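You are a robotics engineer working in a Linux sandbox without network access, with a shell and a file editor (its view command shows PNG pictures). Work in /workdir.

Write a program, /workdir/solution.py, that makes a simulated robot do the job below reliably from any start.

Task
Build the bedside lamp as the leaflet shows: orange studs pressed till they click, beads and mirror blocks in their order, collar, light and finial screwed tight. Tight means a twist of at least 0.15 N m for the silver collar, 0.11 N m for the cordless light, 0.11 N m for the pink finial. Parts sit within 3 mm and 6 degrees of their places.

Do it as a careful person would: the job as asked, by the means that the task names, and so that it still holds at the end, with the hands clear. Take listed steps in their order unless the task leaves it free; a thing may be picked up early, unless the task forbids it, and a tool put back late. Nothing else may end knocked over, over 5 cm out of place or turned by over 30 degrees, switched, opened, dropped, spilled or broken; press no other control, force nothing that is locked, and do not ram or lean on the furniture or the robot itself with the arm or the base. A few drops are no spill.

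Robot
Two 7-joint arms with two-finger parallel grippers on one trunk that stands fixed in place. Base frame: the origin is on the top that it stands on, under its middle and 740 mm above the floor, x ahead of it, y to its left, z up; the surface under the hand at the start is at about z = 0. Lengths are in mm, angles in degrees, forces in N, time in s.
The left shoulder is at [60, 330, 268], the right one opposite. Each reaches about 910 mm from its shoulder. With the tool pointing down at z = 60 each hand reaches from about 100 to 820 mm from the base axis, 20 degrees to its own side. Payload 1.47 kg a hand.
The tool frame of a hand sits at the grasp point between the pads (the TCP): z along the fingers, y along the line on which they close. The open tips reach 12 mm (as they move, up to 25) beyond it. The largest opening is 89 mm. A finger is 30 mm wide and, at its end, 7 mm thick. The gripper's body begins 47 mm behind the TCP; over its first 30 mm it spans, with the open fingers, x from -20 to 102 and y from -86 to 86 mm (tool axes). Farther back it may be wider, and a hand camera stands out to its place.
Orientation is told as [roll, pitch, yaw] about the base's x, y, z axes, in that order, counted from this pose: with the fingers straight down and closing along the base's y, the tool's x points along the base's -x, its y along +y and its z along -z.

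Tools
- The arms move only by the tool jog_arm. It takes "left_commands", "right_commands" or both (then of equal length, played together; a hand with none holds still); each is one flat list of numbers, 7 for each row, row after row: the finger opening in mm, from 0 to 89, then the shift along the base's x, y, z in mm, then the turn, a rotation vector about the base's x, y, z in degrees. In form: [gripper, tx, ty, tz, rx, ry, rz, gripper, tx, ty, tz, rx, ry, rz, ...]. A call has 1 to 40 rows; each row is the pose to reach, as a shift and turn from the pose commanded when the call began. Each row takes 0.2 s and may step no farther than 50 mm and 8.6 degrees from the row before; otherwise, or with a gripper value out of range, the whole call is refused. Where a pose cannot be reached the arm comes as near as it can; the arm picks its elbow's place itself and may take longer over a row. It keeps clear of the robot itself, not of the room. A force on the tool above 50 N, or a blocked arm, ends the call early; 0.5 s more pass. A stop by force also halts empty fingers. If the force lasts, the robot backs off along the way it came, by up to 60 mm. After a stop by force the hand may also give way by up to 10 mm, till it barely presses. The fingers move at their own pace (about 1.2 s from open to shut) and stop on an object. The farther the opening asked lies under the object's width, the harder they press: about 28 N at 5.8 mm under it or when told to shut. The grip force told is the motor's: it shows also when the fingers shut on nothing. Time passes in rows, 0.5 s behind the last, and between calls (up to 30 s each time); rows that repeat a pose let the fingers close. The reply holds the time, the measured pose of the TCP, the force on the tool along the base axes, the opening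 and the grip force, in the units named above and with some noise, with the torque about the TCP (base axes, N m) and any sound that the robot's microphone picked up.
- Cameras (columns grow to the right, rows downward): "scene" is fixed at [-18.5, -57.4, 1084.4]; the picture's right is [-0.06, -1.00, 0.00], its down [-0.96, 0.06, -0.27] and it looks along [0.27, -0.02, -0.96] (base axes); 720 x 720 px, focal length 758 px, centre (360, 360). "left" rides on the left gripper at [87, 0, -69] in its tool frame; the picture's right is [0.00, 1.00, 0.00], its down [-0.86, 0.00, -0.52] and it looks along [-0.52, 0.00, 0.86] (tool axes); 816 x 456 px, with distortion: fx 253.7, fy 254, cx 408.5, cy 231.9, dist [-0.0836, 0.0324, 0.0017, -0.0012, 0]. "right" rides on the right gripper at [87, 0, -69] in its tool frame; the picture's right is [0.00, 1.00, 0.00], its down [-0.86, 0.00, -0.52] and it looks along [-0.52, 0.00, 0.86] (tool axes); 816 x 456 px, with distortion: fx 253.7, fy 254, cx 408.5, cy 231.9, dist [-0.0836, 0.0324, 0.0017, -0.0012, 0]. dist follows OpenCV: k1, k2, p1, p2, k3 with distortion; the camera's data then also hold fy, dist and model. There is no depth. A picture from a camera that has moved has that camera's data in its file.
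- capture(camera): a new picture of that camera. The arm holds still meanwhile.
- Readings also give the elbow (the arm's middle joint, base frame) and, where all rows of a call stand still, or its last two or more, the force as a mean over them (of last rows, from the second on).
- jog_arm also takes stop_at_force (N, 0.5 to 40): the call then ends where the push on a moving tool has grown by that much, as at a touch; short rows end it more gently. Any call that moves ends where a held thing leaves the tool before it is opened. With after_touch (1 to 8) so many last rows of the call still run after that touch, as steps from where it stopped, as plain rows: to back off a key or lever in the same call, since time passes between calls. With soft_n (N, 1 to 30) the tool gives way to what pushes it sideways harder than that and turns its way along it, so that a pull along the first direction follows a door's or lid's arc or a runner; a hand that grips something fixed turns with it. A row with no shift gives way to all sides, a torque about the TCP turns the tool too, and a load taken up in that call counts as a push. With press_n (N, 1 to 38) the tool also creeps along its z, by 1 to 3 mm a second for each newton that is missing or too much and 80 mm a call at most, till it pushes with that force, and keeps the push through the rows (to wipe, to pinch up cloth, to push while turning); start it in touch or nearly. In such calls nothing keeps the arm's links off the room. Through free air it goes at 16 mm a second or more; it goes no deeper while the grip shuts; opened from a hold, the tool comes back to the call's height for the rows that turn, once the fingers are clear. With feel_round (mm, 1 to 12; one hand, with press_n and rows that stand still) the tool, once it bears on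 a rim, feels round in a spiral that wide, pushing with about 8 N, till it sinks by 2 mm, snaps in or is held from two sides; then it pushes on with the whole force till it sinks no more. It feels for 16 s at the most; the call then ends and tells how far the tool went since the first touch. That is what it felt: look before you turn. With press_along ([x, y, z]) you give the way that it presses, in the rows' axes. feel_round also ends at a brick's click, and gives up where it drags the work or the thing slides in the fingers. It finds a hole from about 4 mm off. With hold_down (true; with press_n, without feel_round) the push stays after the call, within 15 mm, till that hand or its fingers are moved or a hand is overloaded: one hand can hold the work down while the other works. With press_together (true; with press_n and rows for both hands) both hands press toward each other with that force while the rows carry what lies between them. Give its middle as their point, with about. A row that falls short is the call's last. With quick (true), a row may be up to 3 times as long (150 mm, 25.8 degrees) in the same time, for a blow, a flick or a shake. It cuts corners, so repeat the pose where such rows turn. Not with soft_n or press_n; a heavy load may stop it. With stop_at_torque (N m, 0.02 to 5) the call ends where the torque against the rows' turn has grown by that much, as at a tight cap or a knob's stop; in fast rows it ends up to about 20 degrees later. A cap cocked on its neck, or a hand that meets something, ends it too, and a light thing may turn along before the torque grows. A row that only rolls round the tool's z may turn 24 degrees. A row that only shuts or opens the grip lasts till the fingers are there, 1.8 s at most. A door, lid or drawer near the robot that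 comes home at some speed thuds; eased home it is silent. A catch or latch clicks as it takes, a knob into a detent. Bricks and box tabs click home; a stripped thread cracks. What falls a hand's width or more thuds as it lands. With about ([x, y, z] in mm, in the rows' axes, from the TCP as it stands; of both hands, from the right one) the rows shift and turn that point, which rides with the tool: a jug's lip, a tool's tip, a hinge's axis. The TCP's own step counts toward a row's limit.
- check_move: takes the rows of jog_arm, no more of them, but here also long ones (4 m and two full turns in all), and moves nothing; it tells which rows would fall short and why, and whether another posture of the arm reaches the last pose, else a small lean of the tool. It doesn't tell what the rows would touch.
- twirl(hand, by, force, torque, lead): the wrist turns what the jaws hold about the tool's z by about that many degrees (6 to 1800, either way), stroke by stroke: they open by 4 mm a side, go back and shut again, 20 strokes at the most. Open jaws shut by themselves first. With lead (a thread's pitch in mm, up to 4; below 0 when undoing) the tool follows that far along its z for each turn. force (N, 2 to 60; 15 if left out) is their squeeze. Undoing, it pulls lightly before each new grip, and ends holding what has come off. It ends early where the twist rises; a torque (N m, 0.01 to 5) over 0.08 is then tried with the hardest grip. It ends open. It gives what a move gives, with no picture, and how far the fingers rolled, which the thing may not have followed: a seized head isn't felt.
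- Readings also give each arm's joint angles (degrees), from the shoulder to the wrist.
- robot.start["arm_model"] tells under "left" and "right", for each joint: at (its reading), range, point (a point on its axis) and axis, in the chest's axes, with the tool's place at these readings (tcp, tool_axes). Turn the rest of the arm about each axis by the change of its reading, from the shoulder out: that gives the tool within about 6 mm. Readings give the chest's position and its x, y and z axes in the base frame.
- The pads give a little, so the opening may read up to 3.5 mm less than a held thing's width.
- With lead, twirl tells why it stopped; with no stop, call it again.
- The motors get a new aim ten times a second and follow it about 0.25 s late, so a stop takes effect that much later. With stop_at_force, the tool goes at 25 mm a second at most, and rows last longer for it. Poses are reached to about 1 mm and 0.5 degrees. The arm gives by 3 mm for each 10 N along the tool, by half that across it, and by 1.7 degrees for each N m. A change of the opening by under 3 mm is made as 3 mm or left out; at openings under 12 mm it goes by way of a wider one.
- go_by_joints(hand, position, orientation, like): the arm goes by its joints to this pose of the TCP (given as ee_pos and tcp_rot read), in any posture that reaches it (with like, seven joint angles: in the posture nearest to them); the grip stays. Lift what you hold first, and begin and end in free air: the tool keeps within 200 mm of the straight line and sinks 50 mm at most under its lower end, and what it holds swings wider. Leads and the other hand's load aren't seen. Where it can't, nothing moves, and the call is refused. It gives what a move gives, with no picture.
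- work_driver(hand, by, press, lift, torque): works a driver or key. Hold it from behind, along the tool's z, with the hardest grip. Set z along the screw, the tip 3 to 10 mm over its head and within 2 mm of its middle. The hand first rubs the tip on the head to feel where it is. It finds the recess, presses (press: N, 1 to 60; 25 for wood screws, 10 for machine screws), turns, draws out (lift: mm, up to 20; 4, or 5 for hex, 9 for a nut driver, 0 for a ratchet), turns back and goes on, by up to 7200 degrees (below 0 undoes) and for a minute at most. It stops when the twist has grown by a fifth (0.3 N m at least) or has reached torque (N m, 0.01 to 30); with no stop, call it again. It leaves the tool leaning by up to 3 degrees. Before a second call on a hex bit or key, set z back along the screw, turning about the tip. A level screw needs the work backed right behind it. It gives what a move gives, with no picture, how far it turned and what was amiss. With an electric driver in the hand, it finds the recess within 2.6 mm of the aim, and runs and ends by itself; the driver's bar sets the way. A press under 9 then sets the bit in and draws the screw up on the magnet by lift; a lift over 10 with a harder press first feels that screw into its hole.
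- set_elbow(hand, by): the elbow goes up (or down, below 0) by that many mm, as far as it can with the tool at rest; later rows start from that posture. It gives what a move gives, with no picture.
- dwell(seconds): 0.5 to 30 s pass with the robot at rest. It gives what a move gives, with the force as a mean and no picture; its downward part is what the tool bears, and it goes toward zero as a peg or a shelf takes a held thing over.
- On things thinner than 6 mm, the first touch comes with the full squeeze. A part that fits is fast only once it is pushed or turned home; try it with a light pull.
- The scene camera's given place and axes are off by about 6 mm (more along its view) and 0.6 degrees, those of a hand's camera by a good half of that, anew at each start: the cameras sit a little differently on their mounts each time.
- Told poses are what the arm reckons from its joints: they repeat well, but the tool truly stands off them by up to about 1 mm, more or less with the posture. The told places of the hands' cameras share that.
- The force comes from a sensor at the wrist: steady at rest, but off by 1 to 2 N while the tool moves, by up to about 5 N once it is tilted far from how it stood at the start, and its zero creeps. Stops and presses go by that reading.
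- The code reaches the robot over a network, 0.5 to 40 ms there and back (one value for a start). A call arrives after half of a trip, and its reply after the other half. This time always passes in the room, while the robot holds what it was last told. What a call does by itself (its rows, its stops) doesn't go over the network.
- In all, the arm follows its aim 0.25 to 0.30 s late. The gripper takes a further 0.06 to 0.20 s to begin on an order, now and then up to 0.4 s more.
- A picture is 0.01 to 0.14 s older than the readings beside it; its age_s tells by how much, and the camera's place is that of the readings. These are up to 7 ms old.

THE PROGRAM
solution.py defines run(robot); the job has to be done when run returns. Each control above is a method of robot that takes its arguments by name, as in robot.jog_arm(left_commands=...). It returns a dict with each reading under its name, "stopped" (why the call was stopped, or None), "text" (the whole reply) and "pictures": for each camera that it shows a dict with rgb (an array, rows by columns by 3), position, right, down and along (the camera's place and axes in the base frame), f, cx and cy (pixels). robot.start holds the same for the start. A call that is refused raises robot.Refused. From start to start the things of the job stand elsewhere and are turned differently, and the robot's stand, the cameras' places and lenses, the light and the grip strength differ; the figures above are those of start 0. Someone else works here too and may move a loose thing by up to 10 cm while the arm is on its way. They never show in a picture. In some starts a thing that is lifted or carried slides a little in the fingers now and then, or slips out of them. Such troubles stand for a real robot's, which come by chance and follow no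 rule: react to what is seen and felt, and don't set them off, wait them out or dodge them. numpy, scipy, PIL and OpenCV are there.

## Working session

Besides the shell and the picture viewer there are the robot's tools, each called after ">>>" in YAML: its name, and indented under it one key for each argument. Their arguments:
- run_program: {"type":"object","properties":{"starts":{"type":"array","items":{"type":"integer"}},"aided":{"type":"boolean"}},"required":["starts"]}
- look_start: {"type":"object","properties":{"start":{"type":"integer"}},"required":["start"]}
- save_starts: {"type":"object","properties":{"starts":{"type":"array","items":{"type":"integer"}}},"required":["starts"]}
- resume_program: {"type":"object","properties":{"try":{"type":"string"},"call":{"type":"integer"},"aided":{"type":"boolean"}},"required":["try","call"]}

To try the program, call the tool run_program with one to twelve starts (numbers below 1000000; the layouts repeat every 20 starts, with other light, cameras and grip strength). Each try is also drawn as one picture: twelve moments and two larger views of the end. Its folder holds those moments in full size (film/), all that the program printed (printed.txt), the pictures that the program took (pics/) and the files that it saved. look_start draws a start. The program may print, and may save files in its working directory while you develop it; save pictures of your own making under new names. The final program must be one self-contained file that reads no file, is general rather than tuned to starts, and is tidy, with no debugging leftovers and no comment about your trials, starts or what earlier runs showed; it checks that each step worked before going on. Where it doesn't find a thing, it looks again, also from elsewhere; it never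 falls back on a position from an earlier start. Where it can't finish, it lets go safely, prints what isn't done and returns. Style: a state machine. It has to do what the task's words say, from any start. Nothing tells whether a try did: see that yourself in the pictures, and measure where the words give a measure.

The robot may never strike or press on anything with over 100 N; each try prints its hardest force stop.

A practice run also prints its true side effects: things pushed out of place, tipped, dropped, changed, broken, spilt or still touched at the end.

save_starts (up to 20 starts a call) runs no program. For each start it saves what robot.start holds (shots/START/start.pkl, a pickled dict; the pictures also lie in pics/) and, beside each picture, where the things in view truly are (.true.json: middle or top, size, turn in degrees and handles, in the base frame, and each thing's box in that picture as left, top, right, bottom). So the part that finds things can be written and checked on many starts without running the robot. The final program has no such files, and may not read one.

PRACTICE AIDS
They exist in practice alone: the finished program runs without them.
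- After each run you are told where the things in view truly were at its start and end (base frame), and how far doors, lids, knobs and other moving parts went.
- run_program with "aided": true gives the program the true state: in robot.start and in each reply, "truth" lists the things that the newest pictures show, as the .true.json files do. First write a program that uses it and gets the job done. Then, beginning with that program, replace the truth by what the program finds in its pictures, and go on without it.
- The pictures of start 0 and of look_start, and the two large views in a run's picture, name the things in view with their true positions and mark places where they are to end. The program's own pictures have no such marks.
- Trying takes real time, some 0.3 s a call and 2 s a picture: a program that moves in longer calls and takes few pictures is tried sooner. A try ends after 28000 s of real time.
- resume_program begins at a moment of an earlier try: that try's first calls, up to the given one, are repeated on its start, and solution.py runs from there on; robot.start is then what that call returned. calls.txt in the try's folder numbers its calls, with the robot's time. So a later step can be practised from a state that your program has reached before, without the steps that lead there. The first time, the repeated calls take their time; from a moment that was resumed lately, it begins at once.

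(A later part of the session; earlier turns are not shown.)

>>> run_program:
  starts: [120,121,122,123,124,125,126,127,128,129,130,131]
  aided: false

```text
start 120: the program ran to its end; ended at 1333 s after 628 calls; force stops 0; side effects: none; picture: runs/023_start120/film.png
truly, at the start (base frame, mm): lamp base middle [392.0, -53.0, 93.0], turned -45.0 degrees; black bead middle [271.0, 321.0, 17.0], turned -154.0 degrees; mirror block middle [439.0, 188.0, 24.0], turned -124.0 degrees; pink bead middle [218.0, -6.0, 17.0], turned 21.0 degrees; mirror block middle [324.0, 130.0, 24.0], turned 0.0 degrees; blue bead middle [183.0, -154.0, 13.0], turned -90.0 degrees; mirror block middle [390.0, 95.0, 24.0], turned 177.0 degrees; black bead middle [403.0, 266.0, 17.0], turned -40.0 degrees; lamp shade middle [391.0, -424.0, 51.0], turned -146.0 degrees; orange gem stud middle [282.0, -274.0, 19.0], turned 90.0 degrees; orange gem stud middle [173.0, 20.0, 9.0], turned 35.0 degrees; orange gem stud middle [296.0, 23.0, 19.0], turned -5.0 degrees; orange gem stud middle [358.0, -184.0, 19.0], turned -32.0 degrees; silver collar middle [217.0, -451.0, 22.0], turned 150.0 degrees; cordless light middle [472.0, -186.0, 31.0], turned 170.0 degrees; pink finial middle [369.0, 185.0, 21.0], turned -119.0 degrees
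truly, at the end (base frame, mm): lamp base middle [393.0, -53.0, 93.0], turned -45.0 degrees; black bead middle [393.0, -53.0, 161.0], turned 125.0 degrees; mirror block middle [393.0, -53.0, 141.0], turned -135.0 degrees; pink bead middle [393.0, -53.0, 79.0], turned 106.0 degrees; mirror block middle [393.0, -53.0, 100.0], turned -45.0 degrees; blue bead middle [393.0, -53.0, 120.0], turned 159.0 degrees; mirror block middle [393.0, -53.0, 59.0], turned -45.0 degrees; black bead middle [393.0, -53.0, 38.0], turned -66.0 degrees; lamp shade middle [393.0, -53.0, 210.0], turned -107.0 degrees; orange gem stud middle [444.0, -53.0, 41.0], turned 118.0 degrees; orange gem stud middle [393.0, -104.0, 41.0], turned 85.0 degrees; orange gem stud middle [393.0, -2.0, 41.0], turned -131.0 degrees; orange gem stud middle [342.0, -53.0, 41.0], turned -42.0 degrees; cordless light middle [393.0, -53.0, 221.0], turned -25.0 degrees; pink finial middle [393.0, -53.0, 262.0], turned -130.0 degrees
The lamp is built.

start 121: the program ran to its end; ended at 1368 s after 659 calls; force stops 0; side effects: none; picture: runs/023_start121/film.png
truly, at the start (base frame, mm): lamp base middle [366.0, 56.0, 93.0], turned -92.0 degrees; black bead middle [70.0, 59.0, 7.0], turned 153.0 degrees; mirror block middle [290.0, 403.0, 24.0], turned -88.0 degrees; pink bead middle [160.0, 227.0, 17.0], turned 61.0 degrees; mirror block middle [304.0, 334.0, 24.0], turned -14.0 degrees; blue bead middle [190.0, -26.0, 17.0], turned -1.0 degrees; mirror block middle [345.0, 138.0, 24.0], turned -178.0 degrees; black bead middle [347.0, 233.0, 17.0], turned 3.0 degrees; lamp shade middle [317.0, -318.0, 51.0], turned 129.0 degrees; orange gem stud middle [207.0, -149.0, 19.0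], turned 32.0 degrees; orange gem stud middle [155.0, -181.0, 19.0], turned 21.0 degrees; orange gem stud middle [194.0, 38.0, 19.0], turned -131.0 degrees; orange gem stud middle [352.0, -103.0, 19.0], turned 15.0 degrees; silver collar middle [442.0, -152.0, 22.0], turned 115.0 degrees; cordless light middle [428.0, -40.0, 31.0], turned -106.0 degrees; pink finial middle [294.0, 248.0, 21.0], turned 21.0 degrees
truly, at the end (base frame, mm): lamp base middle [365.0, 56.0, 93.0], turned -91.0 degrees; black bead middle [365.0, 56.0, 161.0], turned 120.0 degrees; mirror block middle [365.0, 56.0, 141.0], turned -90.0 degrees; pink bead middle [365.0, 56.0, 79.0], turned 63.0 degrees; mirror block middle [365.0, 56.0, 100.0], turned 89.0 degrees; blue bead middle [366.0, 56.0, 120.0], turned 17.0 degrees; mirror block middle [365.0, 56.0, 59.0], turned -1.0 degrees; black bead middle [365.0, 56.0, 38.0], turned -10.0 degrees; lamp shade middle [365.0, 56.0, 210.0], turned 168.0 degrees; orange gem stud middle [401.0, 19.0, 41.0], turned 104.0 degrees; orange gem stud middle [402.0, 91.0, 41.0], turned -23.0 degrees; orange gem stud middle [329.0, 20.0, 41.0], turned -50.0 degrees; orange gem stud middle [330.0, 92.0, 41.0], turned -45.0 degrees; silver collar middle [365.0, 56.0, 180.0], turned -67.0 degrees; cordless light middle [365.0, 56.0, 221.0], turned 121.0 degrees; pink finial middle [365.0, 56.0, 262.0], turned -3.0 degrees
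Step 4: the orange stud is not where it was.
The lamp is built.

start 122: the program ran to its end; ended at 1439 s after 690 calls; force stops 0; side effects: none; picture: runs/023_start122/film.png
truly, at the start (base frame, mm): lamp base middle [395.0, -30.0, 93.0], turned 149.0 degrees; black bead middle [283.0, -61.0, 17.0], turned 131.0 degrees; mirror block middle [370.0, 259.0, 24.0], turned 45.0 degrees; pink bead middle [184.0, 260.0, 14.0], turned 76.0 degrees; mirror block middle [474.0, 298.0, 24.0], turned 40.0 degrees; blue bead middle [250.0, 15.0, 17.0], turned 93.0 degrees; mirror block middle [367.0, 114.0, 24.0], turned -60.0 degrees; black bead middle [308.0, 355.0, 17.0], turned 130.0 degrees; lamp shade middle [395.0, -285.0, 51.0], turned -90.0 degrees; orange gem stud middle [168.0, 82.0, 9.0], turned 119.0 degrees; orange gem stud middle [142.0, -22.0, 9.0], turned 107.0 degrees; orange gem stud middle [267.0, -309.0, 19.0], turned -55.0 degrees; orange gem stud middle [497.0, -280.0, 19.0], turned 25.0 degrees; silver collar middle [365.0, -384.0, 22.0], turned -51.0 degrees; cordless light middle [376.0, -139.0, 31.0], turned 119.0 degrees; pink finial middle [495.0, 62.0, 21.0], turned -159.0 degrees
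truly, at the end (base frame, mm): lamp base middle [394.0, -30.0, 93.0], turned 150.0 degrees; black bead middle [394.0, -30.0, 38.0], turned 124.0 degrees; mirror block middle [394.0, -29.0, 100.0], turned -120.0 degrees; pink bead middle [393.0, -30.0, 79.0], turned -162.0 degrees; mirror block middle [394.0, -30.0, 141.0], turned -30.0 degrees; blue bead middle [394.0, -30.0, 120.0], turned 88.0 degrees; mirror block middle [393.0, -30.0, 59.0], turned 150.0 degrees; black bead middle [394.0, -29.0, 161.0], turned 85.0 degrees; lamp shade middle [394.0, -30.0, 210.0], turned -67.0 degrees; orange gem stud middle [381.0, 19.0, 41.0], turned 61.0 degrees; orange gem stud middle [345.0, -43.0, 41.0], turned 110.0 degrees; orange gem stud middle [407.0, -79.0, 41.0], turned 148.0 degrees; orange gem stud middle [443.0, -17.0, 41.0], turned -102.0 degrees; silver collar middle [394.0, -30.0, 180.0], turned 60.0 degrees; cordless light middle [394.0, -30.0, 221.0], turned -55.0 degrees; pink finial middle [394.0, -30.0, 262.0], turned -32.0 degrees
Step 4: the orange stud has slid in the fingers.
The lamp is built.

start 123: the program ran to its end; ended at 1417 s after 725 calls; force stops 0; side effects: none; picture: runs/023_start123/film.png
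truly, at the start (base frame, mm): lamp base middle [393.0, 17.0, 93.0], turned 12.0 degrees; black bead middle [55.0, 74.0, 7.0], turned 170.0 degrees; mirror block middle [407.0, 354.0, 24.0], turned -69.0 degrees; pink bead middle [201.0, 31.0, 17.0], turned -9.0 degrees; mirror block middle [493.0, 190.0, 24.0], turned 60.0 degrees; blue bead middle [218.0, 112.0, 17.0], turned 67.0 degrees; mirror block middle [310.0, 156.0, 24.0], turned 99.0 degrees; black bead middle [458.0, 275.0, 17.0], turned 116.0 degrees; lamp shade middle [242.0, -359.0, 51.0], turned -8.0 degrees; orange gem stud middle [161.0, -256.0, 9.0], turned 12.0 degrees; orange gem stud middle [241.0, -71.0, 19.0], turned 75.0 degrees; orange gem stud middle [168.0, -116.0, 8.0], turned -59.0 degrees; orange gem stud middle [412.0, -152.0, 19.0], turned -91.0 degrees; silver collar middle [375.0, -110.0, 22.0], turned 81.0 degrees; cordless light middle [472.0, -124.0, 31.0], turned 70.0 degrees; pink finial middle [485.0, -14.0, 21.0], turned 136.0 degrees
truly, at the end (base frame, mm): lamp base middle [391.0, 16.0, 93.0], turned 10.0 degrees; black bead middle [391.0, 16.0, 161.0], turned 67.0 degrees; mirror block middle [392.0, 15.0, 141.0], turned -171.0 degrees; pink bead middle [391.0, 16.0, 79.0], turned -24.0 degrees; mirror block middle [391.0, 16.0, 100.0], turned -81.0 degrees; blue bead middle [391.0, 16.0, 120.0], turned 11.0 degrees; mirror block middle [391.0, 16.0, 59.0], turned 10.0 degrees; black bead middle [392.0, 16.0, 38.0], turned 50.0 degrees; lamp shade middle [391.0, 16.0, 210.0], turned 39.0 degrees; orange gem stud middle [433.0, -14.0, 41.0], turned 98.0 degrees; orange gem stud middle [420.0, 57.0, 41.0], turned 118.0 degrees; orange gem stud middle [362.0, -26.0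, 41.0], turned -96.0 degrees; orange gem stud middle [350.0, 45.0, 41.0], turned -119.0 degrees; cordless light middle [391.0, 16.0, 221.0], turned -23.0 degrees; pink finial middle [391.0, 16.0, 262.0], turned -131.0 degrees
Step 13: the cordless light slipped out of the fingers.
The lamp is built.

start 124: the program ran to its end; ended at 1379 s after 660 calls; force stops 0; side effects: none; picture: runs/023_start124/film.png
truly, at the start (base frame, mm): lamp base middle [317.0, -78.0, 93.0], turned 167.0 degrees; black bead middle [238.0, 43.0, 17.0], turned -131.0 degrees; mirror block middle [362.0, 113.0, 24.0], turned -27.0 degrees; pink bead middle [98.0, -77.0, 7.0], turned -10.0 degrees; mirror block middle [312.0, 22.0, 24.0], turned 38.0 degrees; blue bead middle [92.0, 127.0, 7.0], turned 54.0 degrees; mirror block middle [438.0, -125.0, 24.0], turned -108.0 degrees; black bead middle [423.0, -37.0, 17.0], turned 29.0 degrees; lamp shade middle [369.0, -432.0, 51.0], turned -140.0 degrees; orange gem stud middle [122.0, -137.0, 9.0], turned 13.0 degrees; orange gem stud middle [142.0, -11.0, 19.0], turned 24.0 degrees; orange gem stud middle [163.0, -109.0, 19.0], turned 37.0 degrees; orange gem stud middle [372.0, -277.0, 19.0], turned 34.0 degrees; silver collar middle [370.0, -186.0, 22.0], turned -133.0 degrees; cordless light middle [429.0, -193.0, 31.0], turned 7.0 degrees; pink finial middle [344.0, 219.0, 21.0], turned -153.0 degrees
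truly, at the end (base frame, mm): lamp base middle [317.0, -79.0, 93.0], turned 169.0 degrees; black bead middle [317.0, -78.0, 161.0], turned -160.0 degrees; mirror block middle [317.0, -79.0, 100.0], turned -11.0 degrees; pink bead middle [316.0, -79.0, 79.0], turned -33.0 degrees; mirror block middle [317.0, -78.0, 59.0], turned 78.0 degrees; blue bead middle [317.0, -78.0, 120.0], turned 53.0 degrees; mirror block middle [317.0, -79.0, 141.0], turned -12.0 degrees; black bead middle [317.0, -79.0, 38.0], turned 42.0 degrees; lamp shade middle [317.0, -79.0, 210.0], turned -64.0 degrees; orange gem stud middle [345.0, -121.0, 41.0], turned 160.0 degrees; orange gem stud middle [289.0, -36.0, 41.0], turned -49.0 degrees; orange gem stud middle [275.0, -107.0, 41.0], turned 104.0 degrees; orange gem stud middle [359.0, -51.0, 41.0], turned -154.0 degrees; cordless light middle [317.0, -79.0, 221.0], turned 24.0 degrees; pink finial middle [317.0, -79.0, 262.0], turned 156.0 degrees
Step 6: the mirror block is not where it was.
Step 8: the mirror block stands askew.
The lamp is built.

start 125: the program ran to its end; ended at 1456 s after 704 calls; force stops 0; side effects: none; picture: runs/023_start125/film.png
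truly, at the start (base frame, mm): lamp base middle [323.0, 43.0, 93.0], turned -175.0 degrees; black bead middle [112.0, 90.0, 7.0], turned 75.0 degrees; mirror block middle [469.0, 47.0, 24.0], turned 77.0 degrees; pink bead middle [254.0, 369.0, 17.0], turned 57.0 degrees; mirror block middle [339.0, 174.0, 24.0], turned -43.0 degrees; blue bead middle [273.0, 220.0, 17.0], turned 74.0 degrees; mirror block middle [480.0, 228.0, 24.0], turned 117.0 degrees; black bead middle [473.0, 294.0, 17.0], turned -26.0 degrees; lamp shade middle [361.0, -241.0, 51.0], turned -97.0 degrees; orange gem stud middle [249.0, 121.0, 19.0], turned -154.0 degrees; orange gem stud middle [174.0, -182.0, 9.0], turned 46.0 degrees; orange gem stud middle [195.0, -137.0, 19.0], turned 45.0 degrees; orange gem stud middle [439.0, -142.0, 19.0], turned -158.0 degrees; silver collar middle [454.0, -96.0, 22.0], turned -68.0 degrees; cordless light middle [334.0, -359.0, 31.0], turned 128.0 degrees; pink finial middle [408.0, 301.0, 21.0], turned 54.0 degrees
truly, at the end (base frame, mm): lamp base middle [323.0, 43.0, 93.0], turned -178.0 degrees; black bead middle [323.0, 42.0, 38.0], turned 115.0 degrees; mirror block middle [323.0, 43.0, 100.0], turned -178.0 degrees; pink bead middle [323.0, 42.0, 79.0], turned 125.0 degrees; mirror block middle [323.0, 43.0, 59.0], turned -87.0 degrees; blue bead middle [323.0, 42.0, 120.0], turned 76.0 degrees; mirror block middle [323.0, 42.0, 141.0], turned -178.0 degrees; black bead middle [323.0, 42.0, 161.0], turned -86.0 degrees; lamp shade middle [323.0, 42.0, 210.0], turned -63.0 degrees; orange gem stud middle [358.0, 80.0, 41.0], turned -115.0 degrees; orange gem stud middle [360.0, 8.0, 41.0], turned -50.0 degrees; orange gem stud middle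 [288.0, 5.0, 41.0], turned 134.0 degrees; orange gem stud middle [286.0, 77.0, 41.0], turned 149.0 degrees; cordless light middle [323.0, 43.0, 221.0], turned -41.0 degrees; pink finial middle [323.0, 43.0, 262.0], turned -2.0 degrees
Step 14: the lamp shade slipped out of the fingers.
Step 14: the lamp shade does not show in its place.
The lamp is built.

start 126: the program ran to its end; ended at 1522 s after 743 calls; force stops 0; side effects: none; picture: runs/023_start126/film.png
truly, at the start (base frame, mm): lamp base middle [265.0, -105.0, 93.0], turned -90.0 degrees; black bead middle [217.0, 2.0, 17.0], turned -147.0 degrees; mirror block middle [367.0, 30.0, 24.0], turned 13.0 degrees; pink bead middle [95.0, -174.0, 7.0], turned -8.0 degrees; mirror block middle [381.0, -104.0, 24.0], turned 151.0 degrees; blue bead middle [87.0, -14.0, 7.0], turned 148.0 degrees; mirror block middle [395.0, -173.0, 24.0], turned -177.0 degrees; black bead middle [351.0, 179.0, 17.0], turned 157.0 degrees; lamp shade middle [345.0, -385.0, 51.0], turned -90.0 degrees; orange gem stud middle [229.0, -383.0, 19.0], turned -24.0 degrees; orange gem stud middle [250.0, -343.0, 19.0], turned 101.0 degrees; orange gem stud middle [149.0, -267.0, 19.0], turned -6.0 degrees; orange gem stud middle [172.0, -453.0, 19.0], turned 6.0 degrees; silver collar middle [267.0, -480.0, 22.0], turned 143.0 degrees; cordless light middle [309.0, -261.0, 31.0], turned 14.0 degrees; pink finial middle [318.0, -184.0, 21.0], turned -149.0 degrees
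truly, at the end (base frame, mm): lamp base middle [261.0, -102.0, 93.0], turned -90.0 degrees; black bead middle [261.0, -102.0, 38.0], turned -109.0 degrees; mirror block middle [261.0, -102.0, 141.0], turned -1.0 degrees; pink bead middle [260.0, -102.0, 79.0], turned -38.0 degrees; mirror block middle [260.0, -102.0, 59.0], turned 179.0 degrees; blue bead middle [260.0, -102.0, 120.0], turned -151.0 degrees; mirror block middle [261.0, -102.0, 100.0], turned 180.0 degrees; black bead middle [261.0, -102.0, 161.0], turned 93.0 degrees; lamp shade middle [260.0, -102.0, 210.0], turned -39.0 degrees; orange gem stud middle [225.0, -138.0, 41.0], turned -96.0 degrees; orange gem stud middle [225.0, -66.0, 41.0], turned -31.0 degrees; orange gem stud middle [297.0, -66.0, 41.0], turned 7.0 degrees; orange gem stud middle [297.0, -138.0, 41.0], turned -37.0 degrees; cordless light middle [261.0, -102.0, 221.0], turned -37.0 degrees; pink finial middle [261.0, -102.0, 262.0], turned 153.0 degrees
The lamp is built.

start 127: the program ran to its end; ended at 1375 s after 660 calls; force stops 0; side effects: none; picture: runs/023_start127/film.png
truly, at the start (base frame, mm): lamp base middle [378.0, 78.0, 93.0], turned -56.0 degrees; black bead middle [219.0, 272.0, 17.0], turned -124.0 degrees; mirror block middle [357.0, 371.0, 24.0], turned 28.0 degrees; pink bead middle [206.0, 341.0, 17.0], turned -166.0 degrees; mirror block middle [402.0, 424.0, 24.0], turned -56.0 degrees; blue bead middle [119.0, 120.0, 7.0], turned -163.0 degrees; mirror block middle [373.0, 239.0, 24.0], turned -103.0 degrees; black bead middle [345.0, 306.0, 17.0], turned -25.0 degrees; lamp shade middle [450.0, -261.0, 51.0], turned -110.0 degrees; orange gem stud middle [284.0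, 39.0, 19.0], turned -140.0 degrees; orange gem stud middle [309.0, -31.0, 19.0], turned 9.0 degrees; orange gem stud middle [303.0, -129.0, 19.0], turned 81.0 degrees; orange gem stud middle [273.0, -311.0, 19.0], turned -40.0 degrees; silver collar middle [322.0, -285.0, 22.0], turned 152.0 degrees; cordless light middle [481.0, -63.0, 31.0], turned -101.0 degrees; pink finial middle [500.0, 338.0, 21.0], turned 104.0 degrees
truly, at the end (base frame, mm): lamp base middle [376.0, 76.0, 93.0], turned -49.0 degrees; black bead middle [376.0, 76.0, 161.0], turned -137.0 degrees; mirror block middle [375.0, 75.0, 100.0], turned 131.0 degrees; pink bead middle [376.0, 76.0, 79.0], turned 119.0 degrees; mirror block middle [376.0, 76.0, 141.0], turned -140.0 degrees; blue bead middle [376.0, 75.0, 120.0], turned -117.0 degrees; mirror block middle [375.0, 76.0, 59.0], turned -139.0 degrees; black bead middle [376.0, 75.0, 38.0], turned -45.0 degrees; lamp shade middle [376.0, 75.0, 210.0], turned -79.0 degrees; orange gem stud middle [325.0, 79.0, 41.0], turned -130.0 degrees; orange gem stud middle [380.0, 126.0, 41.0], turned -91.0 degrees; orange gem stud middle [372.0, 25.0, 41.0], turned 84.0 degrees; orange gem stud middle [427.0, 72.0, 41.0], turned 107.0 degrees; cordless light middle [376.0, 76.0, 221.0], turned 159.0 degrees; pink finial middle [376.0, 76.0, 262.0], turned 72.0 degrees
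The lamp is built.

start 128: the program ran to its end; ended at 1330 s after 666 calls; force stops 0; side effects: none; picture: runs/023_start128/film.png
truly, at the start (base frame, mm): lamp base middle [409.0, -20.0, 93.0], turned 44.0 degrees; black bead middle [93.0, 90.0, 7.0], turned 153.0 degrees; mirror block middle [374.0, 133.0, 24.0], turned 64.0 degrees; pink bead middle [266.0, 284.0, 17.0], turned -139.0 degrees; mirror block middle [335.0, 195.0, 24.0], turned -88.0 degrees; blue bead middle [237.0, -6.0, 17.0], turned 117.0 degrees; mirror block middle [384.0, 209.0, 24.0], turned -11.0 degrees; black bead middle [337.0, 253.0, 17.0], turned 86.0 degrees; lamp shade middle [362.0, -406.0, 51.0], turned -148.0 degrees; orange gem stud middle [152.0, 57.0, 9.0], turned -100.0 degrees; orange gem stud middle [173.0, -311.0, 9.0], turned -62.0 degrees; orange gem stud middle [157.0, -96.0, 9.0], turned 149.0 degrees; orange gem stud middle [243.0, -483.0, 19.0], turned -42.0 degrees; silver collar middle [491.0, -308.0, 22.0], turned 119.0 degrees; cordless light middle [382.0, -249.0, 31.0], turned 161.0 degrees; pink finial middle [475.0, -153.0, 21.0], turned 116.0 degrees
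truly, at the end (base frame, mm): lamp base middle [409.0, -20.0, 93.0], turned 43.0 degrees; black bead middle [409.0, -20.0, 161.0], turned -163.0 degrees; mirror block middle [409.0, -20.0, 59.0], turned -138.0 degrees; pink bead middle [409.0, -20.0, 79.0], turned -159.0 degrees; mirror block middle [409.0, -20.0, 141.0], turned -138.0 degrees; blue bead middle [409.0, -20.0, 120.0], turned 96.0 degrees; mirror block middle [409.0, -20.0, 100.0], turned 43.0 degrees; black bead middle [409.0, -20.0, 38.0], turned 53.0 degrees; lamp shade middle [410.0, -20.0, 210.0], turned -114.0 degrees; orange gem stud middle [411.0, 31.0, 41.0], turned 119.0 degrees; orange gem stud middle [407.0, -71.0, 41.0], turned -51.0 degrees; orange gem stud middle [358.0, -18.0, 41.0], turned 171.0 degrees; orange gem stud middle [460.0, -22.0, 41.0], turned 105.0 degrees; cordless light middle [409.0, -20.0, 221.0], turned 72.0 degrees; pink finial middle [409.0, -20.0, 262.0], turned 95.0 degrees
Step 4: the right hand did not get through.
The lamp is built.

start 129: the program ran to its end; ended at 1364 s after 678 calls; force stops 0; side effects: none; picture: runs/023_start129/film.png
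truly, at the start (base frame, mm): lamp base middle [310.0, -77.0, 93.0], turned -90.0 degrees; black bead middle [200.0, -141.0, 17.0], turned 142.0 degrees; mirror block middle [385.0, 165.0, 24.0], turned -58.0 degrees; pink bead middle [193.0, 1.0, 17.0], turned 158.0 degrees; mirror block middle [393.0, 43.0, 24.0], turned -118.0 degrees; blue bead middle [246.0, 289.0, 17.0], turned 132.0 degrees; mirror block middle [338.0, 7.0, 24.0], turned 36.0 degrees; black bead middle [447.0, 112.0, 17.0], turned 150.0 degrees; lamp shade middle [390.0, -452.0, 51.0], turned 55.0 degrees; orange gem stud middle [242.0, 27.0, 19.0], turned 143.0 degrees; orange gem stud middle [298.0, -156.0, 19.0], turned -48.0 degrees; orange gem stud middle [171.0, -297.0, 9.0], turned -157.0 degrees; orange gem stud middle [447.0, -322.0, 19.0], turned -62.0 degrees; silver collar middle [371.0, -224.0, 22.0], turned 171.0 degrees; cordless light middle [448.0, -190.0, 31.0], turned 49.0 degrees; pink finial middle [440.0, -137.0, 21.0], turned -176.0 degrees
truly, at the end (base frame, mm): lamp base middle [309.0, -78.0, 93.0], turned -91.0 degrees; black bead middle [309.0, -78.0, 38.0], turned 167.0 degrees; mirror block middle [308.0, -77.0, 141.0], turned -91.0 degrees; pink bead middle [309.0, -78.0, 79.0], turned 126.0 degrees; mirror block middle [308.0, -77.0, 100.0], turned 179.0 degrees; blue bead middle [308.0, -78.0, 120.0], turned -155.0 degrees; mirror block middle [308.0, -78.0, 59.0], turned -91.0 degrees; black bead middle [309.0, -77.0, 161.0], turned 147.0 degrees; lamp shade middle [309.0, -77.0, 210.0], turned 123.0 degrees; orange gem stud middle [345.0, -42.0, 41.0], turned 166.0 degrees; orange gem stud middle [273.0, -41.0, 41.0], turned -30.0 degrees; orange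 gem stud middle [273.0, -113.0, 41.0], turned -48.0 degrees; orange gem stud middle [345.0, -114.0, 41.0], turned 13.0 degrees; cordless light middle [309.0, -78.0, 221.0], turned -24.0 degrees; pink finial middle [309.0, -78.0, 262.0], turned -144.0 degrees
Step 5: the black bead is not where it was.
The lamp is built.

start 130: the program ran to its end; ended at 1578 s after 768 calls; force stops 0; side effects: none; picture: runs/023_start130/film.png
truly, at the start (base frame, mm): lamp base middle [269.0, 36.0, 93.0], turned -109.0 degrees; black bead middle [56.0, 152.0, 7.0], turned 20.0 degrees; mirror block middle [384.0, -117.0, 24.0], turned -16.0 degrees; pink bead middle [2.0, 209.0, 7.0], turned 97.0 degrees; mirror block middle [272.0, 298.0, 24.0], turned 64.0 degrees; blue bead middle [86.0, 29.0, 7.0], turned 71.0 degrees; mirror block middle [293.0, 202.0, 24.0], turned 42.0 degrees; black bead middle [348.0, 141.0, 17.0], turned -112.0 degrees; lamp shade middle [321.0, -299.0, 51.0], turned 87.0 degrees; orange gem stud middle [230.0, -260.0, 19.0], turned -147.0 degrees; orange gem stud middle [128.0, -166.0, 9.0], turned 104.0 degrees; orange gem stud middle [115.0, -128.0, 9.0], turned 97.0 degrees; orange gem stud middle [271.0, -446.0, 19.0], turned -25.0 degrees; silver collar middle [282.0, -399.0, 22.0], turned 39.0 degrees; cordless light middle [348.0, -180.0, 31.0], turned 160.0 degrees; pink finial middle [339.0, 275.0, 21.0], turned 26.0 degrees
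truly, at the end (base frame, mm): lamp base middle [269.0, 37.0, 93.0], turned -109.0 degrees; black bead middle [269.0, 38.0, 161.0], turned -4.0 degrees; mirror block middle [269.0, 38.0, 100.0], turned -17.0 degrees; pink bead middle [268.0, 38.0, 79.0], turned -146.0 degrees; mirror block middle [269.0, 38.0, 141.0], turned 162.0 degrees; blue bead middle [269.0, 38.0, 120.0], turned 60.0 degrees; mirror block middle [269.0, 37.0, 59.0], turned 72.0 degrees; black bead middle [269.0, 37.0, 38.0], turned -135.0 degrees; lamp shade middle [268.0, 37.0, 210.0], turned 157.0 degrees; orange gem stud middle [291.0, -8.0, 41.0], turned -110.0 degrees; orange gem stud middle [223.0, 15.0, 41.0], turned 119.0 degrees; orange gem stud middle [314.0, 60.0, 41.0], turned -169.0 degrees; orange gem stud middle [246.0, 83.0, 41.0], turned 150.0 degrees; cordless light middle [269.0, 37.0, 221.0], turned 60.0 degrees; pink finial middle [269.0, 37.0, 262.0], turned -13.0 degrees
Step 1: the orange stud is not where it was.
The lamp is built.

start 131: the program ran to its end; ended at 1643 s after 810 calls; force stops 0; side effects: none; picture: runs/023_start131/film.png
truly, at the start (base frame, mm): lamp base middle [314.0, 32.0, 93.0], turned 88.0 degrees; black bead middle [249.0, 349.0, 17.0], turned 116.0 degrees; mirror block middle [394.0, 334.0, 24.0], turned -148.0 degrees; pink bead middle [180.0, 189.0, 13.0], turned -101.0 degrees; mirror block middle [397.0, 236.0, 24.0], turned 46.0 degrees; blue bead middle [86.0, 192.0, 7.0], turned -118.0 degrees; mirror block middle [401.0, -34.0, 24.0], turned -180.0 degrees; black bead middle [471.0, 88.0, 17.0], turned -59.0 degrees; lamp shade middle [416.0, -370.0, 51.0], turned 4.0 degrees; orange gem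 stud middle [173.0, -225.0, 9.0], turned 2.0 degrees; orange gem stud middle [219.0, 13.0, 19.0], turned -104.0 degrees; orange gem stud middle [157.0, -29.0, 9.0], turned -64.0 degrees; orange gem stud middle [497.0, -224.0, 19.0], turned 115.0 degrees; silver collar middle [377.0, -170.0, 22.0], turned -135.0 degrees; cordless light middle [444.0, -92.0, 31.0], turned 118.0 degrees; pink finial middle [394.0, 102.0, 21.0], turned -4.0 degrees
truly, at the end (base frame, mm): lamp base middle [325.0, 25.0, 93.0], turned 99.0 degrees; black bead middle [325.0, 25.0, 161.0], turned 58.0 degrees; mirror block middle [325.0, 25.0, 141.0], turned 98.0 degrees; pink bead middle [324.0, 25.0, 79.0], turned -88.0 degrees; mirror block middle [325.0, 26.0, 100.0], turned 8.0 degrees; blue bead middle [325.0, 25.0, 120.0], turned -130.0 degrees; mirror block middle [324.0, 25.0, 59.0], turned 98.0 degrees; black bead middle [325.0, 25.0, 38.0], turned -58.0 degrees; lamp shade middle [324.0, 25.0, 210.0], turned 63.0 degrees; orange gem stud middle [295.0, -16.0, 41.0], turned -38.0 degrees; orange gem stud middle [355.0, 66.0, 41.0], turned -108.0 degrees; orange gem stud middle [283.0, 55.0, 41.0], turned -16.0 degrees; orange gem stud middle [366.0, -5.0, 41.0], turned -133.0 degrees; cordless light middle [325.0, 25.0, 221.0], turned 121.0 degrees; pink finial middle [325.0, 25.0, 262.0], turned -45.0 degrees
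Step 1: the fingers did not close on the orange stud.
Step 14: the lamp is not where it was.
Step 14: the lamp shade does not show in its place.
The lamp is built.
```

```bash
cd /workdir
cp solution.py final_v8.py; cmp solution.py runs/023_start131/solution.py && echo same; ls runs/023_start131; ls runs/023_start131/pics | wc -l; cat runs/023_start131/printed.txt; head -5 runs/023_start131/calls.txt; tail -60 runs/023_start131/calls.txt | tr '\n' ';'
```

```text
same
calls.txt
film
film.png
pics
printed.txt
solution.py
318
Step 1: the fingers did not close on the orange stud.
Step 14: the lamp is not where it was.
Step 14: the lamp shade does not show in its place.
The lamp is built.
1 3.3 s go_by_joints
2 6.7 s go_by_joints
3 6.7 s check_move
4 7.7 s jog_arm
5 7.7 s capture
751 1384.8 s go_by_joints;752 1384.8 s check_move;753 1385.8 s jog_arm;754 1385.8 s capture;755 1391.8 s go_by_joints;756 1391.8 s check_move;757 1393.3 s jog_arm;758 1393.4 s capture;759 1396.0 s jog_arm;760 1397.3 s jog_arm;761 1397.3 s capture;762 1398.9 s jog_arm;763 1400.0 s go_by_joints;764 1400.0 s check_move;765 1400.0 s capture;766 1403.8 s jog_arm;767 1403.8 s capture;768 1405.5 s jog_arm;769 1408.8 s jog_arm;770 1413.1 s jog_arm;771 1414.2 s jog_arm;772 1415.4 s jog_arm;773 1415.5 s capture;774 1418.4 s go_by_joints;775 1420.3 s go_by_joints;776 1422.7 s go_by_joints;777 1422.7 s check_move;778 1424.5 s jog_arm;779 1424.5 s capture;780 1426.5 s jog_arm;781 1428.7 s go_by_joints;782 1428.7 s check_move;783 1430.7 s jog_arm;784 1430.7 s capture;785 1434.8 s jog_arm;786 1436.8 s go_by_joints;787 1436.9 s check_move;788 1438.8 s jog_arm;789 1438.9 s capture;790 1441.5 s jog_arm;791 1442.8 s jog_arm;792 1442.8 s capture;793 1445.0 s jog_arm;794 1446.8 s go_by_joints;795 1446.8 s check_move;796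 1446.9 s capture;797 1448.5 s jog_arm;798 1451.4 s jog_arm;799 1468.5 s jog_arm;800 1469.5 s jog_arm;801 1470.5 s jog_arm;802 1471.4 s jog_arm;803 1523.2 s twirl;804 1576.9 s twirl;805 1636.3 s twirl;806 1637.0 s jog_arm;807 1638.2 s jog_arm;808 1638.2 s capture;809 1640.7 s go_by_joints;810 1642.5 s go_by_joints;
```

View /workdir/runs/023_start131/film.png

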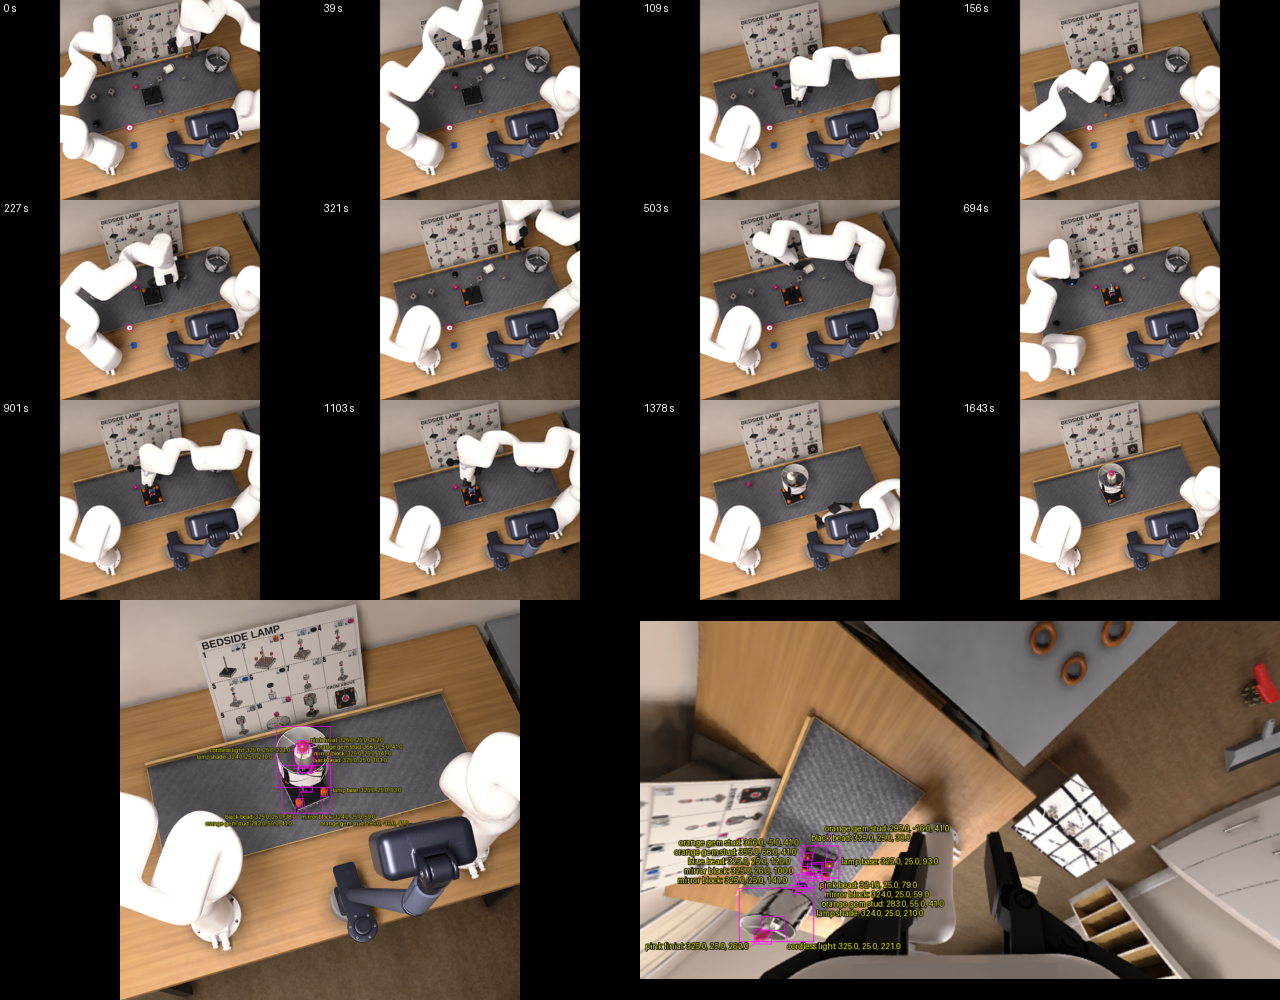

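```bash
cd /workdir && ls runs/023_start131/pics | head -6; ls runs/023_start131/pics/*.png | wc -l; grep -n "twirl" runs/023_start131/calls.txt | tr '\n' ';'; echo; ls runs/023_start131/pics/*.png | xargs -n1 basename | tr '\n' ' '; sed -n 690,752p runs/023_start131/calls.txt | tr '\n' ';'
```

```text
000_left.json
000_left.png
000_right.json
000_right.png
000_scene.json
000_scene.png
159
567:567 901.3 s twirl;568:568 940.2 s twirl;625:625 1102.6 s twirl;626:626 1149.5 s twirl;803:803 1523.2 s twirl;804:804 1576.9 s twirl;805:805 1636.3 s twirl;
000_left.png 000_right.png 000_scene.png 006_left.png 010_left.png 015_left.png 019_left.png 024_left.png 028_left.png 033_left.png 038_left.png 043_left.png 050_right.png 055_right.png 059_right.png 064_right.png 068_right.png 073_right.png 078_right.png 083_right.png 088_right.png 093_right.png 099_right.png 105_right.png 115_right.png 121_right.png 126_right.png 136_left.png 141_left.png 151_right.png 154_right.png 159_right.png 161_right.png 167_right.png 176_left.png 181_left.png 187_left.png 192_left.png 196_left.png 200_left.png 202_left.png 208_left.png 227_left.png 235_right.png 240_right.png 246_right.png 260_right.png 265_right.png 271_right.png 274_right.png 278_right.png 281_right.png 286_right.png 291_right.png 297_right.png 302_right.png 305_right.png 310_right.png 312_right.png 317_right.png 323_right.png 331_left.png 336_left.png 342_left.png 345_left.png 349_left.png 356_left.png 363_right.png 368_right.png 374_right.png 377_right.png 382_right.png 394_left.png 399_left.png 404_left.png 410_left.png 413_left.png 417_left.png 425_left.png 431_left.png 436_left.png 441_left.png 444_left.png 448_left.png 457_left.png 462_left.png 467_left.png 472_left.png 486_left.png 491_left.png 496_left.png 499_left.png 504_left.png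 510_left.png 514_left.png 519_left.png 524_left.png 527_left.png 531_left.png 538_left.png 542_left.png 547_left.png 552_left.png 566_left.png 571_left.png 576_left.png 579_left.png 583_left.png 590_left.png 596_right.png 601_right.png 606_right.png 609_right.png 613_right.png 621_right.png 625_right.png 631_right.png 636_right.png 651_right.png 657_right.png 662_right.png 665_right.png 669_right.png 682_right.png 686_right.png 693_left.png 698_left.png 703_left.png 717_right.png 722_right.png 728_right.png 731_right.png 735_right.png 737_right.png 754_right.png 758_right.png 762_right.png 767_right.png 771_right.png 775_right.png 780_right.png 784_right.png 788_right.png 792_right.png 796_right.png 801_right.png 807_right.png 811_right.png 815_right.png 818_right.png 822_right.png 824_right.png 830_right.png 836_left.png 841_left.png 846_left.png 849_left.png 853_left.png 867_left.png 690 1276.4 s jog_arm;691 1277.3 s jog_arm;692 1278.8 s jog_arm;693 1295.9 s jog_arm;694 1296.9 s jog_arm;695 1297.8 s jog_arm;696 1299.0 s jog_arm;697 1300.2 s jog_arm;698 1300.2 s capture;699 1303.7 s go_by_joints;700 1303.7 s check_move;701 1305.2 s jog_arm;702 1305.2 s capture;703 1310.3 s go_by_joints;704 1310.4 s check_move;705 1311.3 s jog_arm;706 1311.4 s capture;707 1312.5 s jog_arm;708 1314.7 s go_by_joints;709 1314.7 s check_move;710 1315.6 s jog_arm;711 1315.7 s capture;712 1319.9 s go_by_joints;713 1319.9 s check_move;714 1320.9 s jog_arm;715 1320.9 s capture;716 1325.9 s go_by_joints;717 1325.9 s check_move;718 1327.1 s jog_arm;719 1327.1 s capture;720 1329.4 s jog_arm;721 1331.7 s go_by_joints;722 1331.8 s check_move;723 1332.7 s jog_arm;724 1332.8 s capture;725 1336.1 s go_by_joints;726 1336.2 s check_move;727 1337.1 s jog_arm;728 1337.2 s capture;729 1343.0 s go_by_joints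;730 1343.0 s check_move;731 1344.0 s jog_arm;732 1344.0 s capture;733 1346.8 s go_by_joints;734 1346.9 s check_move;735 1347.8 s jog_arm;736 1347.9 s capture;737 1351.4 s go_by_joints;738 1351.5 s check_move;739 1352.4 s jog_arm;740 1352.5 s capture;741 1353.7 s go_by_joints;742 1357.4 s go_by_joints;743 1357.5 s check_move;744 1358.6 s jog_arm;745 1358.7 s capture;746 1377.8 s jog_arm;747 1380.4 s go_by_joints;748 1380.5 s check_move;749 1381.4 s jog_arm;750 1381.5 s capture;751 1384.8 s go_by_joints;752 1384.8 s check_move;
```

```bash
cd /workdir && cat > /tmp/sheet.py <<'E'
import cv2, numpy as np, glob, sys, os
run=sys.argv[1]; lo,hi=int(sys.argv[2]),int(sys.argv[3]); cols=int(sys.argv[4]) if len(sys.argv)>4 else 4
fs=[f for f in sorted(glob.glob(f'/workdir/runs/{run}/pics/*.png')) if lo<=int(os.path.basename(f).split('_')[0])<=hi]
ims=[]
for f in fs:
    im=cv2.imread(f)[20:400,150:670].copy(); im=cv2.resize(im,(440,322),interpolation=cv2.INTER_AREA); cv2.putText(im,os.path.basename(f)[:-4],(5,18),0,0.6,(0,0,255),2); ims.append(im)
while len(ims)%cols: ims.append(ims[0]*0)
cv2.imwrite('/workdir/pics/m.png',np.vstack([np.hstack(ims[i:i+cols]) for i in range(0,len(ims),cols)]))
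E
cp /tmp/sheet.py dev/sheet.py; python3 dev/sheet.py 023_start131 715 830 5
```

```text
(no output)
```

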